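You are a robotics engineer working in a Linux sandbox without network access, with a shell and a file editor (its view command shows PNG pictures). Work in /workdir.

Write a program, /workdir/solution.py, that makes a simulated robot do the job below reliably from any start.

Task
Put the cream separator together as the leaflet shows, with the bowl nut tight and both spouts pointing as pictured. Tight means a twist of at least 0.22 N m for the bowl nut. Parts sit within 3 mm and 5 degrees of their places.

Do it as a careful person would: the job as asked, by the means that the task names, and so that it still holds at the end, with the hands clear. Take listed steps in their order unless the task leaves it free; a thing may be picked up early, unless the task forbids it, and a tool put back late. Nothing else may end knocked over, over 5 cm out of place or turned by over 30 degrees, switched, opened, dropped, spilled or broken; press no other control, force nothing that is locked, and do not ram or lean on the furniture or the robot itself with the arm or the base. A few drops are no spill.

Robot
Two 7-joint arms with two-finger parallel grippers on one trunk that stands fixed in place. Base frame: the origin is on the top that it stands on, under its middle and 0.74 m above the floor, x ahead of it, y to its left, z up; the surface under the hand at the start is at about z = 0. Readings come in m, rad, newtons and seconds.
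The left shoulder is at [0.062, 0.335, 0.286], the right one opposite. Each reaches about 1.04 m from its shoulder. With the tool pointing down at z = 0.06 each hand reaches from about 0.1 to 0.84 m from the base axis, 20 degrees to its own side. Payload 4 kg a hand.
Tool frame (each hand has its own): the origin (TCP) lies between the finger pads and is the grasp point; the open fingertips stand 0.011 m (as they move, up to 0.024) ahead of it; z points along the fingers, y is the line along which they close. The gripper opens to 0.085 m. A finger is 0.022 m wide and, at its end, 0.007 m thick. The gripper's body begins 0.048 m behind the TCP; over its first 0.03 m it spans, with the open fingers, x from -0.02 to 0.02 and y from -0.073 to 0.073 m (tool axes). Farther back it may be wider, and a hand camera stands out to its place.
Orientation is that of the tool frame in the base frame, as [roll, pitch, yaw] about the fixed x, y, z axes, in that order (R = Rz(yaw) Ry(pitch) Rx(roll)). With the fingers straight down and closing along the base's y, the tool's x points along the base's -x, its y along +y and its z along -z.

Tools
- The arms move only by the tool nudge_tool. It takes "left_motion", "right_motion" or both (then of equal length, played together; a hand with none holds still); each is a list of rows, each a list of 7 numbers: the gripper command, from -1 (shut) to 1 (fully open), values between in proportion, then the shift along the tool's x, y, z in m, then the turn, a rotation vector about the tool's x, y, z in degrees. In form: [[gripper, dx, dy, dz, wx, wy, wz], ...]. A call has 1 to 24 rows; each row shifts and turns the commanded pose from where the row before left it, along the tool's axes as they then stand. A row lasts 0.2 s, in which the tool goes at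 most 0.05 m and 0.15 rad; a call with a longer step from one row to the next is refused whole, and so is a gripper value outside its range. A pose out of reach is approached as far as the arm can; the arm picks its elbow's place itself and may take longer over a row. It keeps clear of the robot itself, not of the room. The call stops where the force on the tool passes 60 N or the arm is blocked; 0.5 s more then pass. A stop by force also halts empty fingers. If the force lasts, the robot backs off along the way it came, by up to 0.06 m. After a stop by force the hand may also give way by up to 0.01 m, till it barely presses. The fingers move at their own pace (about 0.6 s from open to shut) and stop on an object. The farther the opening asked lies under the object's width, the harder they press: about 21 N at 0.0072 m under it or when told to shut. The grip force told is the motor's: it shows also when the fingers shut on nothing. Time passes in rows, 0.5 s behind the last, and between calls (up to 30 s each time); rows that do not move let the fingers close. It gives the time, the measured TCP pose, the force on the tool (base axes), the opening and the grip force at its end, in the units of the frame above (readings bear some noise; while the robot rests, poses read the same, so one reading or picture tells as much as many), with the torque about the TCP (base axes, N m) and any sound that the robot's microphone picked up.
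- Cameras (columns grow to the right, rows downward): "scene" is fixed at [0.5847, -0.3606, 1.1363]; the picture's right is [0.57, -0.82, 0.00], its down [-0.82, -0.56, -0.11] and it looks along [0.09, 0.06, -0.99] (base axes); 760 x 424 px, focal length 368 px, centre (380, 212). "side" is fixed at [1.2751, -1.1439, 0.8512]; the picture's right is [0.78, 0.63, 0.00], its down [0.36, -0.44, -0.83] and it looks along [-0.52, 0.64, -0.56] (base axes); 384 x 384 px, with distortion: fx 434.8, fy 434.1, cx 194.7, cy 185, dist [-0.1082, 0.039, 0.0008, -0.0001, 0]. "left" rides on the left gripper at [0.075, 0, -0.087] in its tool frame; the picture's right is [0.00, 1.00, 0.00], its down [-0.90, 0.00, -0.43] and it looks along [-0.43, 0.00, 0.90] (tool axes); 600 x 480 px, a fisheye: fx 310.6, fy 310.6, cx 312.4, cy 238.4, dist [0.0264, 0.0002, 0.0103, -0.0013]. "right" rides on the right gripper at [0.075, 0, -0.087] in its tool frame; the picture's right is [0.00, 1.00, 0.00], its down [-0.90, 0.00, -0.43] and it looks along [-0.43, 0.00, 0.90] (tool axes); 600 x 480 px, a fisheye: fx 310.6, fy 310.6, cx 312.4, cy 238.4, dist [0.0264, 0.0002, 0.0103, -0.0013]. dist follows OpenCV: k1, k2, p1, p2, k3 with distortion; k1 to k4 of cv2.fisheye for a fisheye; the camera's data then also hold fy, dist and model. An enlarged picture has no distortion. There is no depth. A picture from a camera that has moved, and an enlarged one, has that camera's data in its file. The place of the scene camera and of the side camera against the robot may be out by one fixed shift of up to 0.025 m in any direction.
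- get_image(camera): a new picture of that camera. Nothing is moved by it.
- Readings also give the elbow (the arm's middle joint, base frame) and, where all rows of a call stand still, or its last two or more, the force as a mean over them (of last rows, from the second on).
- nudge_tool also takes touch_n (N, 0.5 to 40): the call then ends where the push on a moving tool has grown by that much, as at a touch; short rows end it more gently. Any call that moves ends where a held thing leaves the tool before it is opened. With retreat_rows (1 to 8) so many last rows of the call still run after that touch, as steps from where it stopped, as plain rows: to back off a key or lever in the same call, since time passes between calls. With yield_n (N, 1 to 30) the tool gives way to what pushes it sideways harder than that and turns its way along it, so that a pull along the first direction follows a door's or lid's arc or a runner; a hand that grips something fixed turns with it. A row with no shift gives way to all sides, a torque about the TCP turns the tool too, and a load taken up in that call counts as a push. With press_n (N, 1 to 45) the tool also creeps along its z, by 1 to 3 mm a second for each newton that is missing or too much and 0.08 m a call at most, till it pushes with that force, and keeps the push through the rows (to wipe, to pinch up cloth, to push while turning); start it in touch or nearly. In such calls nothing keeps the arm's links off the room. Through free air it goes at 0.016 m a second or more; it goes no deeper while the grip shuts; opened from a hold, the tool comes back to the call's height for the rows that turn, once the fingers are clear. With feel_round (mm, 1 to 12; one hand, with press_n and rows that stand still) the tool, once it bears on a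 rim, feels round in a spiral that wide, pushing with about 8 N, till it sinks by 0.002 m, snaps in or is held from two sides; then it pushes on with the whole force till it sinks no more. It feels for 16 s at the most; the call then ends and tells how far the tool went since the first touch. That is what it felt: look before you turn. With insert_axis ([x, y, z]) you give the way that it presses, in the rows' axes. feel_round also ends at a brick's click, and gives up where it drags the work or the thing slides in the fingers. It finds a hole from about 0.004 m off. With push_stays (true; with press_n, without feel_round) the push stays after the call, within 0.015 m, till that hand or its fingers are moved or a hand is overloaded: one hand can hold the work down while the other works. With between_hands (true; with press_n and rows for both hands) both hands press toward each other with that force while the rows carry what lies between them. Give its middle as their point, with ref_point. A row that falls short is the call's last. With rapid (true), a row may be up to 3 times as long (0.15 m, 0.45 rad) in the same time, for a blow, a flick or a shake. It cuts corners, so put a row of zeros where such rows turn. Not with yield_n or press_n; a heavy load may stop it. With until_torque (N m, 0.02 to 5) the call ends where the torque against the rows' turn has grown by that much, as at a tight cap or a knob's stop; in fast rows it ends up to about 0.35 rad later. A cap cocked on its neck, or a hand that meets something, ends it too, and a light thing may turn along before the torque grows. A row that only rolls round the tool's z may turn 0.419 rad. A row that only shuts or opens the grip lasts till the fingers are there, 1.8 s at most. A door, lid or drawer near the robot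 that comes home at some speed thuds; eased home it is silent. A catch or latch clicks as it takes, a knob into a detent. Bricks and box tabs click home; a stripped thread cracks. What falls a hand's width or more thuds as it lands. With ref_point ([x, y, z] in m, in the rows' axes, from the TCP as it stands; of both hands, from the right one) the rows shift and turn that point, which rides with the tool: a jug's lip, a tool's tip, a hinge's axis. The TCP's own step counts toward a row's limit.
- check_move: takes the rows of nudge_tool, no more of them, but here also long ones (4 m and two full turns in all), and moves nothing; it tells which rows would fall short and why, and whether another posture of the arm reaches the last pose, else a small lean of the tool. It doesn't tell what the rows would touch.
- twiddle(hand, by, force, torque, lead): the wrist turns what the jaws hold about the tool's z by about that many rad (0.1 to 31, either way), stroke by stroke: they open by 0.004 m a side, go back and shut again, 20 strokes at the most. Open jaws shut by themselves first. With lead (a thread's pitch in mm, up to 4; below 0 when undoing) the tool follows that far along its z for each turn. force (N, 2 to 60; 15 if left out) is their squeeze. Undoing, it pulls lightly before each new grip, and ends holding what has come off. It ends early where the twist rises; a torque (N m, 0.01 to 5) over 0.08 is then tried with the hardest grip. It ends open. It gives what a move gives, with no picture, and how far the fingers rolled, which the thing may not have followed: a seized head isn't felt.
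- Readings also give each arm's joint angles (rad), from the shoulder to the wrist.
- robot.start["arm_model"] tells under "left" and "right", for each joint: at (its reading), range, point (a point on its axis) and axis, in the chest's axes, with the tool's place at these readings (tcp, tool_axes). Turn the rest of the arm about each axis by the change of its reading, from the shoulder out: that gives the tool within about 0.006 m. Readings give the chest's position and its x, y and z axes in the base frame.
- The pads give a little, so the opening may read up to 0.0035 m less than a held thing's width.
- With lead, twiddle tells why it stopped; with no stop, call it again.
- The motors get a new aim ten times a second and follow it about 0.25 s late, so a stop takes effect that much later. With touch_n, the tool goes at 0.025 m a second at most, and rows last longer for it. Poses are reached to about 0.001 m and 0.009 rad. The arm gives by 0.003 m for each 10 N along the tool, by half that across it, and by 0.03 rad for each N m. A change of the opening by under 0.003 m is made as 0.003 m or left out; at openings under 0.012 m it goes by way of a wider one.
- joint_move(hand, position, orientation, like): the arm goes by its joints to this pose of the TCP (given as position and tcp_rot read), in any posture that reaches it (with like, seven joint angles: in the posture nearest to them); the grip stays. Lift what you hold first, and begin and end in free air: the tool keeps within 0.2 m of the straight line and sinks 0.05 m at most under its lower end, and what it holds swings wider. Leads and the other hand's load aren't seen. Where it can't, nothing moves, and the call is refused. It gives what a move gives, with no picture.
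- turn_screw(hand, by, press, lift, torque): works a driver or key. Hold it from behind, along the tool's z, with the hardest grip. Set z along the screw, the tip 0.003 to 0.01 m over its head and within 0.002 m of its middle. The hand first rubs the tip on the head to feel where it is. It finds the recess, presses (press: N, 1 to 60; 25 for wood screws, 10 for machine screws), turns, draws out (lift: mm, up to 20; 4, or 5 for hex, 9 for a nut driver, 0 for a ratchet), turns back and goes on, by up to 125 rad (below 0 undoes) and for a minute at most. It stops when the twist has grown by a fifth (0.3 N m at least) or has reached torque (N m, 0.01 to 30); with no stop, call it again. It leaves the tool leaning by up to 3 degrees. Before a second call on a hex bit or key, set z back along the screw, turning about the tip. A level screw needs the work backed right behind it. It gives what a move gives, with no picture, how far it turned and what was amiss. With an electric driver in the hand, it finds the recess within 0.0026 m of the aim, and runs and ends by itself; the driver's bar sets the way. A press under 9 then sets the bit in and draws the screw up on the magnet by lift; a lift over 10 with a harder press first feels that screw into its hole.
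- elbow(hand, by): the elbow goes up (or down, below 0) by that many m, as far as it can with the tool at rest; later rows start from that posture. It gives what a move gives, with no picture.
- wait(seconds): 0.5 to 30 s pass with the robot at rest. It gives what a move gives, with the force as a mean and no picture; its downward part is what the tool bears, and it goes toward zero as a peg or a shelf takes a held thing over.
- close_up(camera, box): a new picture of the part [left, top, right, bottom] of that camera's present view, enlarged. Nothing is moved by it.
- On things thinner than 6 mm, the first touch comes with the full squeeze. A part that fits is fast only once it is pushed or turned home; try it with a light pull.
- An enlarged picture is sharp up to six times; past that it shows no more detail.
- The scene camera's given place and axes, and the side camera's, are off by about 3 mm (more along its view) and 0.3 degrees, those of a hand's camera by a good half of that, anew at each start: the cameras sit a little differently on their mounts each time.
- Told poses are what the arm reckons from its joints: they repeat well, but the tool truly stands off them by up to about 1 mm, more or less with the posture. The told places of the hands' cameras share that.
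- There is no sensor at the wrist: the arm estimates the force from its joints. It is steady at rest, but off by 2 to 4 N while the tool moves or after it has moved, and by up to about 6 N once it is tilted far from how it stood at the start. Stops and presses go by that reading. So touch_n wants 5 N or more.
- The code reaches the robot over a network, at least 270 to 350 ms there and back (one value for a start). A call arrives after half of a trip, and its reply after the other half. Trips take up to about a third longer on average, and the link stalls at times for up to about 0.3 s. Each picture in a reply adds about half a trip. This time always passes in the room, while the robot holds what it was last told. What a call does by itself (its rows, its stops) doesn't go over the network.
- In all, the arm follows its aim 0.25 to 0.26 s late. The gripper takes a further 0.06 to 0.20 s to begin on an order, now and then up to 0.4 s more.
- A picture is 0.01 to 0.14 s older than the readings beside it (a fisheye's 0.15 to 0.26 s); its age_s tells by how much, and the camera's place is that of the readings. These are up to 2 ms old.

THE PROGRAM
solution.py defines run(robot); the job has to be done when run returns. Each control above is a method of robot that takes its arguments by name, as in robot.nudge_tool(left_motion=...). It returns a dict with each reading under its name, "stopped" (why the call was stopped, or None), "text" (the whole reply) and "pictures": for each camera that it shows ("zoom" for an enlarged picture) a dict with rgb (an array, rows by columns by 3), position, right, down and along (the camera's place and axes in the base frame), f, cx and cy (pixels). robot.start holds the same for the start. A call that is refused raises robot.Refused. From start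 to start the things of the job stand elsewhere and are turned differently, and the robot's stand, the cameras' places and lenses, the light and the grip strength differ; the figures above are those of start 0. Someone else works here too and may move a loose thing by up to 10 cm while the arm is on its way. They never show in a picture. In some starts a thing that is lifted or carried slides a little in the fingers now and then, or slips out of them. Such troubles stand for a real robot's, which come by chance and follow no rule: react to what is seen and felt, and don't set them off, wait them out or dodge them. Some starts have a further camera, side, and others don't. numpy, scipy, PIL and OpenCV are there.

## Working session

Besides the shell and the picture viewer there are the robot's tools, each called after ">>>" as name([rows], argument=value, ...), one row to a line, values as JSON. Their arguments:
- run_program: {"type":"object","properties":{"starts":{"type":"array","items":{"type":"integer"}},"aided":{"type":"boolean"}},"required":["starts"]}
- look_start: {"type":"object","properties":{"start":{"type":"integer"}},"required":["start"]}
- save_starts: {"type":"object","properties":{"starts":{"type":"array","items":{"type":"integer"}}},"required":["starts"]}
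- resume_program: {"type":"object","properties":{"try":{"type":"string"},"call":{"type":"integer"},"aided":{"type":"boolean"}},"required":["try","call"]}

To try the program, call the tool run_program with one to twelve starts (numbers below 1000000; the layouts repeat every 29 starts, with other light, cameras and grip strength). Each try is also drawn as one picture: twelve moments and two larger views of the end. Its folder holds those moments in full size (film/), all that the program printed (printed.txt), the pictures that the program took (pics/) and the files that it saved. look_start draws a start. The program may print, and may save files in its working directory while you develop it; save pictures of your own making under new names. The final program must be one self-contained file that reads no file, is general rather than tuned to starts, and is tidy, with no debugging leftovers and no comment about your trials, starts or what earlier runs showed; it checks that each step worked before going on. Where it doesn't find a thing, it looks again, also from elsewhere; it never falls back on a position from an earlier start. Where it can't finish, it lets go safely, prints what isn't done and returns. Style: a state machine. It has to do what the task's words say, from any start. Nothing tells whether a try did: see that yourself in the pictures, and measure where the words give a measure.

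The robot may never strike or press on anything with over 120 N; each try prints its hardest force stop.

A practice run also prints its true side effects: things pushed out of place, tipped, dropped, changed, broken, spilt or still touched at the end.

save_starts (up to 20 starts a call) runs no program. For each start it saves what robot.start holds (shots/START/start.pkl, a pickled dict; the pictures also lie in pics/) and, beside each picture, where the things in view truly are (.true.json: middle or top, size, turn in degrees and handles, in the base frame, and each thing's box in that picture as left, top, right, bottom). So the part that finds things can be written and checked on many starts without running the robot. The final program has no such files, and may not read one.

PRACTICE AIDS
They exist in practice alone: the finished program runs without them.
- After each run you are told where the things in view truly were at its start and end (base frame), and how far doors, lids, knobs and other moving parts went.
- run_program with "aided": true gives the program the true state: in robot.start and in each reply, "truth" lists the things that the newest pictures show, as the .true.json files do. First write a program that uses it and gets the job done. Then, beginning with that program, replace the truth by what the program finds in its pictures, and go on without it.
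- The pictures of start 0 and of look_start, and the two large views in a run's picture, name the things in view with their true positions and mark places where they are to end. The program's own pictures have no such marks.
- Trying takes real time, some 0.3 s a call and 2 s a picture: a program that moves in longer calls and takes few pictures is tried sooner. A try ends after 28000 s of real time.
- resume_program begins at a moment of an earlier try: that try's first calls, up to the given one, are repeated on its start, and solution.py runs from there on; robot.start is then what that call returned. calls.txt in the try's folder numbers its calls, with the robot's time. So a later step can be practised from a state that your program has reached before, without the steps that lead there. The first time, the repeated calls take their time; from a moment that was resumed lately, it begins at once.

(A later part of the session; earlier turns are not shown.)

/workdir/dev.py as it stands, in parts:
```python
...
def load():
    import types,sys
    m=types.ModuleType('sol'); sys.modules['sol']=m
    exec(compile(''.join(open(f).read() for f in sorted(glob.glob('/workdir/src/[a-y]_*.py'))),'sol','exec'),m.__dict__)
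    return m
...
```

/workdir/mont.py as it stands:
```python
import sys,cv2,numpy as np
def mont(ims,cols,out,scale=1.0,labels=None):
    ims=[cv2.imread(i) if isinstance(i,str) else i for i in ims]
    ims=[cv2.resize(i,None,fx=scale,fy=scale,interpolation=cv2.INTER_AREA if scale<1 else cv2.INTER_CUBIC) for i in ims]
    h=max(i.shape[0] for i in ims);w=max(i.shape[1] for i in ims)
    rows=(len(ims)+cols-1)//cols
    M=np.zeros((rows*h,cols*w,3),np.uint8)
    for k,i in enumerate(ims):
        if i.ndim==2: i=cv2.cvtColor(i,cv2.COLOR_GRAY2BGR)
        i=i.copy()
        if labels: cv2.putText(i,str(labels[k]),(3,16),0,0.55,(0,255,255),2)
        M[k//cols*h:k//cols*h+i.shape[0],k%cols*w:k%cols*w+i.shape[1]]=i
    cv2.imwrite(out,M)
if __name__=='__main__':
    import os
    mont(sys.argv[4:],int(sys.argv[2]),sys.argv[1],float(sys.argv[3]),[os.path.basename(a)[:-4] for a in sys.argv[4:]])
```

View /workdir/v/a.png

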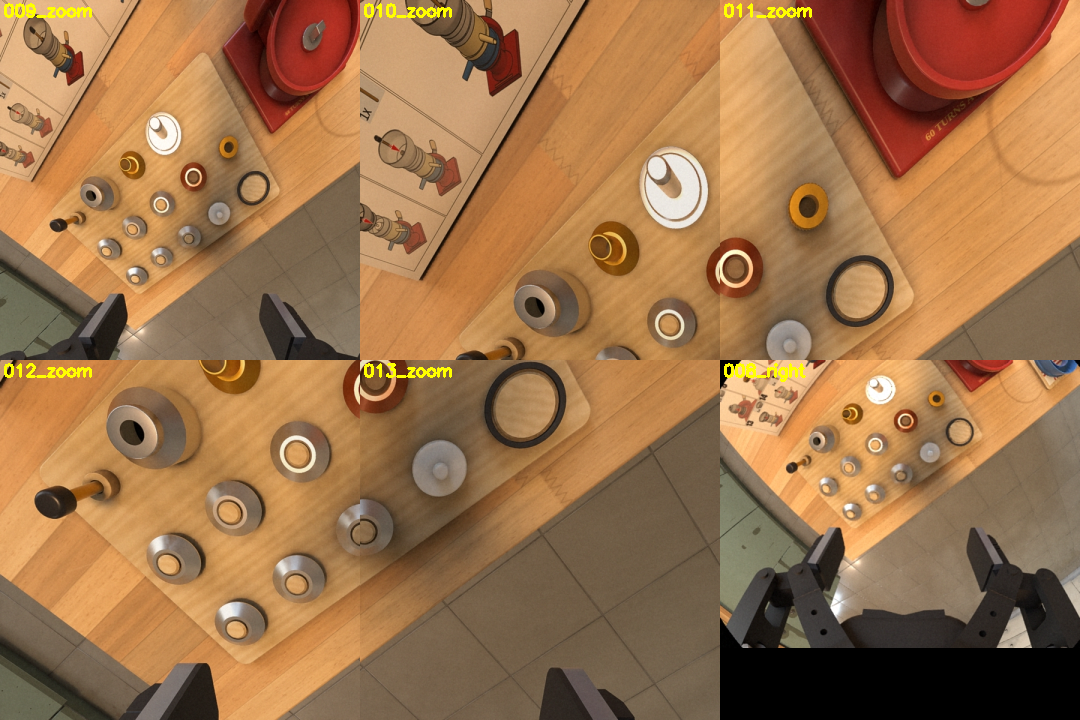

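View /workdir/v/b.png

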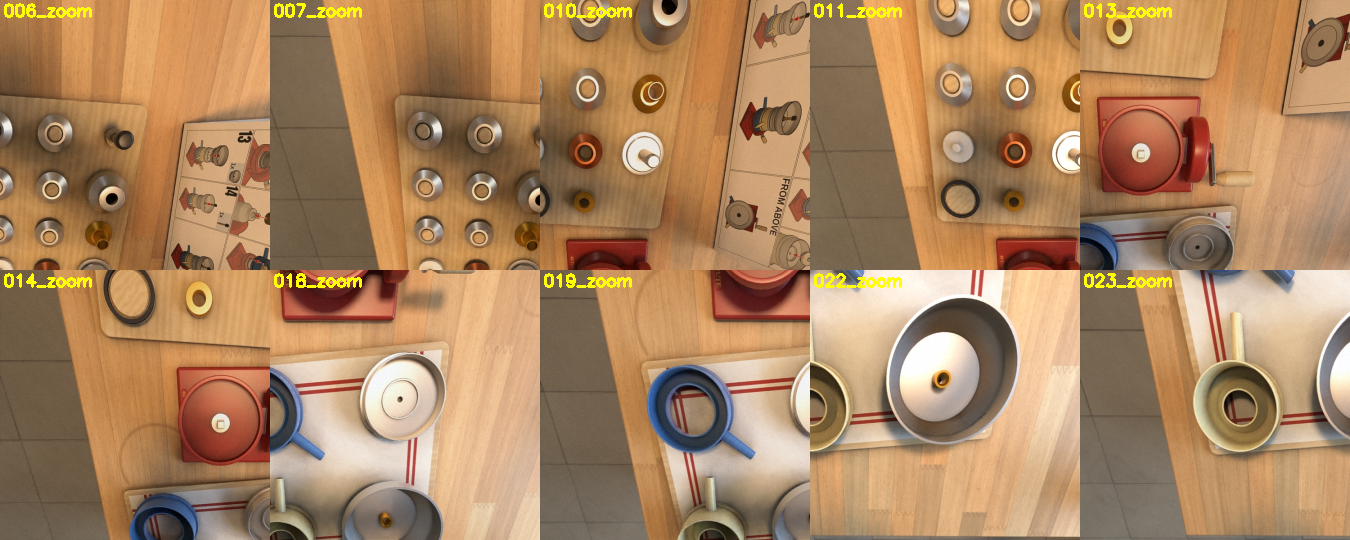

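```bash
cd /workdir && python3 - <<'E'
import json,glob,pickle,numpy as np
for s in range(29):
    T={}
    for f in glob.glob(f'/workdir/shots/{s}/pics/*.true.json'):
        for x in json.load(open(f))['things']: T.setdefault(x['name'],x)
    st=pickle.load(open(f'shots/{s}/start.pkl','rb'))
    print(s,' | '.join('%s %d,%d,%d'%(n.split()[-1][:3]+n[:2],*(np.array(T[n]['centre'][:2])*1e3),T[n]['yaw']) if n in T else '-' for n in ['separator stand','bowl bottom','bowl gasket','milk float','skim milk spout','cream spout','float chamber']),st['chest position'])
E
cat runs/025_start1/log.txt | cut -c1-250 | head -20
```

```text
0 stase 506,-191,92 | botbo 499,-408,86 | gasbo 674,-342,86 | flomi 669,-420,86 | sposk 625,6,136 | spocr 649,170,-97 | chafl 447,-5,88 [-0.0, -0.0001, 0.2859]
1 stase 500,-190,90 | botbo 480,-402,86 | gasbo 654,-335,86 | flomi 649,-413,86 | sposk 619,3,143 | spocr 623,168,-90 | chafl 443,-29,95 [-0.0001, -0.0, 0.2858]
2 stase 500,-190,90 | botbo 502,-408,92 | gasbo 669,-324,92 | flomi 672,-402,92 | sposk 623,-4,141 | spocr 633,162,-92 | chafl 447,-30,93 [0.0, -0.0002, 0.2859]
3 stase 509,-191,92 | botbo 495,-412,90 | gasbo 665,-334,90 | flomi 665,-412,90 | sposk 634,1,138 | spocr 653,165,-95 | chafl 457,-15,90 [0.0, -0.0, 0.2857]
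4 stase 500,-188,91 | botbo 508,-410,87 | gasbo 681,-340,87 | flomi 678,-418,87 | sposk 634,-5,138 | spocr 652,160,-95 | chafl 457,-22,90 [0.0001, -0.0002, 0.2859]
5 stase 492,-189,88 | botbo 495,-412,90 | gasbo 665,-334,90 | flomi 665,-412,90 | sposk 625,-1,138 | spocr 643,163,-95 | chafl 447,-18,90 [0.0001, 0.0001, 0.2858]
6 stase 500,-190,90 | botbo 505,-414,88 | gasbo 678,-342,88 | flomi 675,-419,88 | sposk 625,0,137 | spocr 646,164,-96 | chafl 447,-14,89 [0.0001, -0.0, 0.2858]
7 stase 492,-190,90 | botbo 495,-412,90 | gasbo 665,-334,90 | flomi 665,-412,90 | sposk 647,-2,142 | spocr 654,164,-91 | chafl 471,-31,94 [0.0, -0.0001, 0.2857]
8 stase 500,-190,90 | botbo 486,-411,92 | gasbo 653,-326,92 | flomi 656,-404,92 | sposk 642,8,143 | spocr 645,174,-90 | chafl 466,-25,95 [0.0, 0.0001, 0.2857]
9 stase 500,-190,90 | botbo 509,-411,88 | gasbo 682,-340,88 | flomi 679,-418,88 | sposk 623,-3,138 | spocr 643,161,-95 | chafl 445,-18,90 [0.0001, -0.0001, 0.2856]
10 stase 500,-190,90 | botbo 508,-403,86 | gasbo 684,-337,86 | flomi 678,-415,86 | sposk 617,5,137 | spocr 639,169,-96 | chafl 439,-8,89 [-0.0001, -0.0001, 0.2858]
11 stase 507,-192,89 | botbo 512,-407,90 | gasbo 682,-329,90 | flomi 682,-407,90 | sposk 617,0,143 | spocr 622,166,-90 | chafl 441,-30,95 [-0.0002, -0.0002, 0.2858]
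12 stase 498,-192,92 | botbo 496,-410,90 | gasbo 666,-333,90 | flomi 666,-411,90 | sposk 635,2,142 | spocr 642,168,-91 | chafl 459,-26,94 [-0.0001, 0.0001, 0.2857]
13 stase 500,-190,90 | botbo 502,-409,89 | gasbo 673,-333,89 | flomi 672,-411,89 | sposk 618,7,137 | spocr 639,171,-96 | chafl 440,-6,89 [0.0001, 0.0003, 0.2858]
14 stase 500,-190,90 | botbo 503,-408,84 | gasbo 680,-347,84 | flomi 673,-425,84 | sposk 648,-6,142 | spocr 655,160,-91 | chafl 472,-35,94 [-0.0002, -0.0002, 0.2859]
15 stase 501,-191,92 | botbo 512,-402,87 | gasbo 685,-332,87 | flomi 681,-410,87 | sposk 615,-7,141 | spocr 624,159,-92 | chafl 439,-33,93 [-0.0002, -0.0, 0.2858]
16 stase 500,-190,90 | botbo 495,-412,90 | gasbo 665,-334,90 | flomi 665,-412,90 | sposk 639,-2,142 | spocr 647,164,-91 | chafl 463,-30,94 [0.0001, 0.0001, 0.2857]
17 stase 494,-189,91 | botbo 505,-406,87 | gasbo 678,-336,87 | flomi 674,-414,87 | sposk 620,7,136 | spocr 643,171,-97 | chafl 442,-5,88 [0.0001, -0.0002, 0.2857]
18 stase 500,-190,90 | botbo 501,-402,87 | gasbo 676,-335,87 | flomi 671,-413,87 | sposk 628,2,140 | spocr 642,167,-93 | chafl 451,-20,92 [0.0, -0.0001, 0.2859]
19 stase 500,-190,90 | botbo 510,-407,89 | gasbo 682,-333,89 | flomi 680,-411,89 | sposk 619,-9,141 | spocr 629,156,-92 | chafl 443,-35,93 [-0.0, -0.0002, 0.2857]
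20 stase 500,-190,90 | botbo 495,-412,90 | gasbo 665,-334,90 | flomi 665,-412,90 | sposk 628,6,141 | spocr 638,172,-92 | chafl 452,-19,93 [0.0001, -0.0, 0.2859]
21 stase 500,-190,90 | botbo 487,-406,89 | gasbo 658,-332,89 | flomi 657,-410,89 | sposk 618,-4,140 | spocr 630,161,-93 | chafl 441,-27,92 [-0.0, -0.0001, 0.2858]
22 stase 505,-190,88 | botbo 485,-408,92 | gasbo 651,-323,92 | flomi 655,-401,92 | sposk 620,3,141 | spocr 630,169,-92 | chafl 443,-23,93 [-0.0001, -0.0002, 0.2857]
23 stase 500,-190,90 | botbo 492,-414,89 | gasbo 663,-338,89 | flomi 662,-416,89 | sposk 623,10,140 | spocr 635,175,-93 | chafl 446,-14,92 [-0.0001, -0.0001, 0.2857]
24 stase 500,-190,90 | botbo 492,-405,91 | gasbo 660,-323,91 | flomi 662,-401,91 | sposk 625,7,142 | spocr 631,172,-91 | chafl 449,-22,94 [0.0, -0.0001, 0.2858]
25 stase 498,-194,89 | botbo 470,-411,92 | gasbo 638,-328,92 | flomi 640,-406,92 | sposk 626,-4,141 | spocr 636,161,-92 | chafl 449,-29,93 [-0.0001, 0.0, 0.2858]
26 stase 511,-196,90 | botbo 484,-405,87 | gasbo 658,-335,87 | flomi 654,-413,87 | sposk 622,-14,140 | spocr 634,152,-93 | chafl 445,-37,92 [0.0, 0.0, 0.2859]
27 stase 498,-190,88 | botbo 487,-409,88 | gasbo 660,-338,88 | flomi 656,-416,88 | sposk 644,8,144 | spocr 645,174,-89 | chafl 469,-26,96 [0.0002, 0.0001, 0.2859]
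28 stase 500,-190,90 | botbo 514,-404,87 | gasbo 688,-334,87 | flomi 684,-412,87 | sposk 621,2,137 | spocr 642,166,-96 | chafl 443,-12,89 [0.0, -0.0, 0.2858]
[153-153] choose(4) -> LOCATE
[155] measured cone disc 2 [ 0.18 -9.57  3.62] [ 644.31 -499.79   26.23] [0.2  0.03] 0.00
[153-155] locate(4) -> SEARCH
[155-155] search(4) -> GIVE_UP
[155-155] give_up(4) -> END
```

```bash
cd /workdir && ls runs/025_start1/film runs/025_start1/pics | head -40; sed -n 105,135p runs/025_start1/calls.txt; cat runs/025_start1/printed.txt | head
```

```text
runs/025_start1/film:
00_142s.png
01_150s.png
02_166s.png
03_176s.png
04_187s.png
05_212s.png
06_225s.png
07_250s.png
08_264s.png
09_279s.png
10_314s.png
11_315s.png

runs/025_start1/pics:
185_zoom.json
185_zoom.png
188_zoom.json
188_zoom.png
105 226.0 s nudge_tool
106 227.5 s nudge_tool
107 229.3 s nudge_tool
108 231.0 s nudge_tool
109 231.4 s close_up
110 233.1 s nudge_tool
111 233.5 s close_up
112 235.0 s nudge_tool
113 236.3 s nudge_tool
114 237.6 s nudge_tool
115 238.9 s nudge_tool
116 244.5 s nudge_tool
117 250.2 s nudge_tool
118 253.0 s nudge_tool
119 253.3 s close_up
120 255.0 s nudge_tool
121 255.3 s close_up
122 257.8 s nudge_tool
123 259.5 s nudge_tool
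124 259.8 s close_up
125 263.8 s nudge_tool
126 264.2 s close_up
127 267.0 s nudge_tool
128 268.3 s nudge_tool
129 270.2 s nudge_tool
130 271.4 s nudge_tool
131 272.6 s nudge_tool
132 273.9 s nudge_tool
133 275.2 s nudge_tool
134 277.0 s nudge_tool
135 278.9 s nudge_tool
Not done: cone disc 2, cone disc 3, cone disc 4, cone disc 5, cone disc 6, top disc, hood, bowl nut, skim milk spout, cream spout, float chamber, float, tank, plug
```

View /workdir/runs/025_start1/film.png

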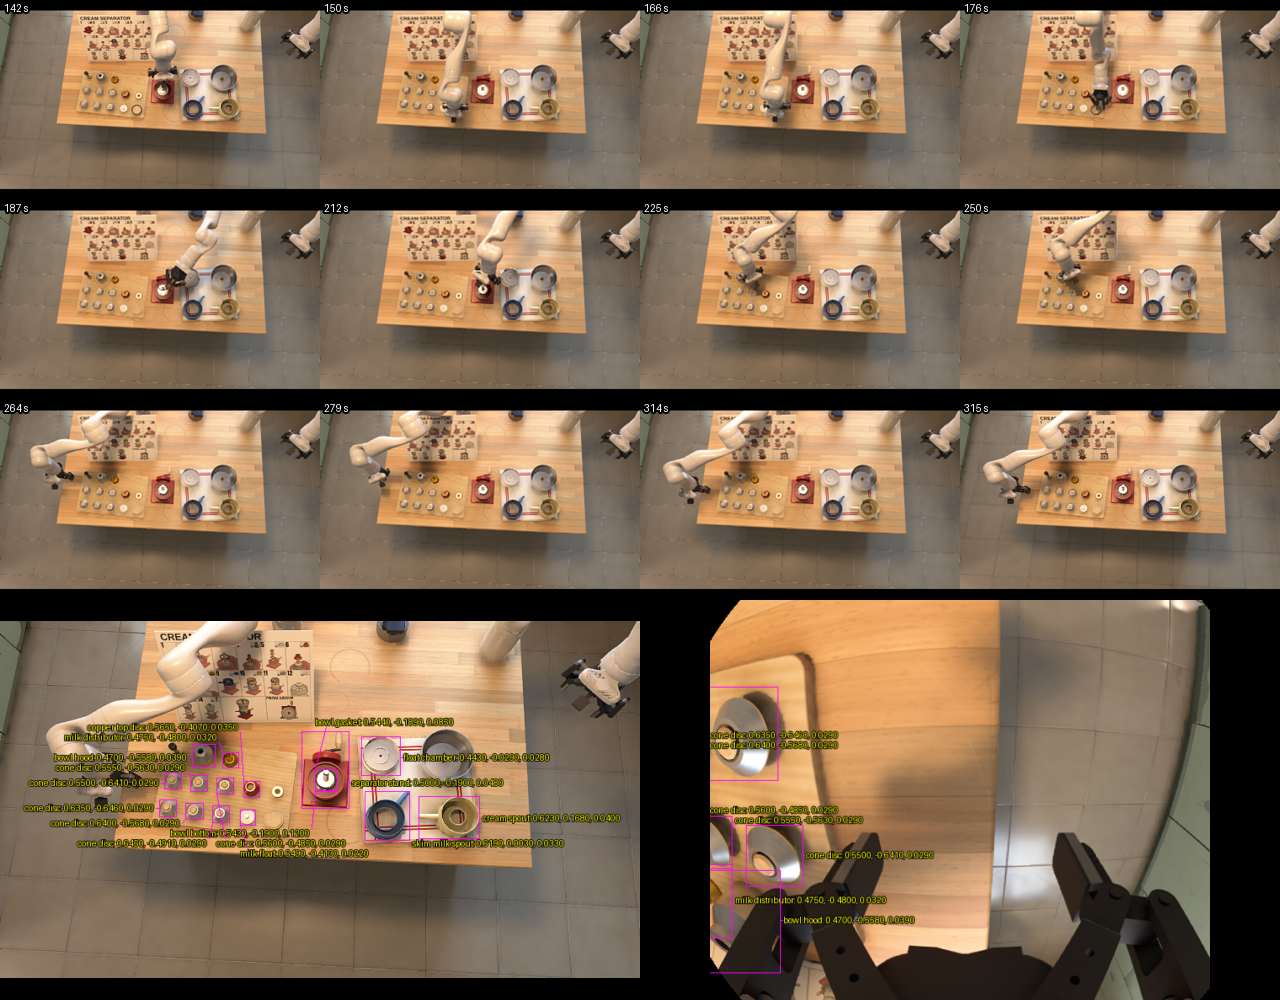

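```bash
cd /workdir && cat runs/*/log.txt runs/*/printed.txt 2>/dev/null | grep -o -i -E "(STOP |stopped: |touched )[^[]{0,170}" | sed -E 's/[0-9]+\.?[0-9]*/N/g' | sort | uniq -c | sort -rn | head -20; grep -n -A6 "def hover" runs/026_start1/solution.py; cp -r src src_old
```

```text
     15 STOP nudge_tool stopped in row N (right hand): the force on the tool changed by as much as was asked; the commanded pose now lies on the row's line, as far along as the tool 
      8 STOP nudge_tool stopped in row N (right hand): the held thing left the tool; the commanded pose is now the measured one
      6 STOP stopped in row N (right hand): the force on the tool changed by as much as was asked; the commanded pose now lies on the row's line, as far along as the tool got
      3 STOP nudge_tool stopped in row N (right hand): the force on the tool changed by as much as was asked; the commanded pose now lies on the row's line, as far along as the tool g
      1 stopped: the twist at the wrist rose to the torque asked for 
      1 STOP twiddle the twist at the wrist rose to the torque asked for
      1 STOP nudge_tool stopped in row N (right hand): the arm was blocked (upper arm on something outside); the commanded pose is now the measured one
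      1 STOP nudge_tool stopped in row N (left hand): the force on the tool changed by as much as was asked; the commanded pose now lies on the row's line, as far along as the tool g
1071:    def hover(self):
1072-        """Height (mm) at which the held part's foot is just clear of what it goes over."""
1073-        step = self.step
1074-        if step.guide is STAND and step.shape is not BOTTOM:
1075-            return 170.0
1076-        return step.gate + 7
1077-
```

```bash
cd /workdir && ls runs/026_start1/ov | grep -E "_1[2-5]\.jpg" && python3 mont.py v/a.png 4 0.55 $(ls runs/026_start1/ov/*_1[2-4].jpg | grep -v measure | head -12) && python3 - <<'E'
import pickle,glob,numpy as np
for f in sorted(glob.glob('/workdir/runs/026_start1/ov/*_13.pkl')):
    r=pickle.load(open(f,'rb')); print(f[-24:],np.round(r['hand'][0]*1e3,1),np.round(r['pose'][0]*1e3,1))
E
```

```text
067_measure_12.jpg
068_measure_12.jpg
069_carry_12.jpg
070_align_12.jpg
071_verify_12.jpg
072_measure_13.jpg
073_measure_13.jpg
074_carry_13.jpg
075_align_13.jpg
076_verify_13.jpg
077_measure_14.jpg
078_measure_14.jpg
079_carry_14.jpg
080_align_14.jpg
081_verify_14.jpg
082_measure_15.jpg
083_measure_15.jpg
t1/ov/072_measure_13.pkl [669.6 165.1 145.6] [623.9 190.9  10.7]
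t1/ov/073_measure_13.pkl [669.6 165.1 145.6] [623.6 191.3  10.2]
art1/ov/074_carry_13.pkl [ 502.2 -190.6  243.3] [ 540.6 -189.6   74.8]
art1/ov/075_align_13.pkl [ 519.2 -142.2  194.3] [ 537.7 -187.7  127.1]
rt1/ov/076_verify_13.pkl [ 528.2 -177.   298.8] [ 542.7 -188.6  110.2]
```

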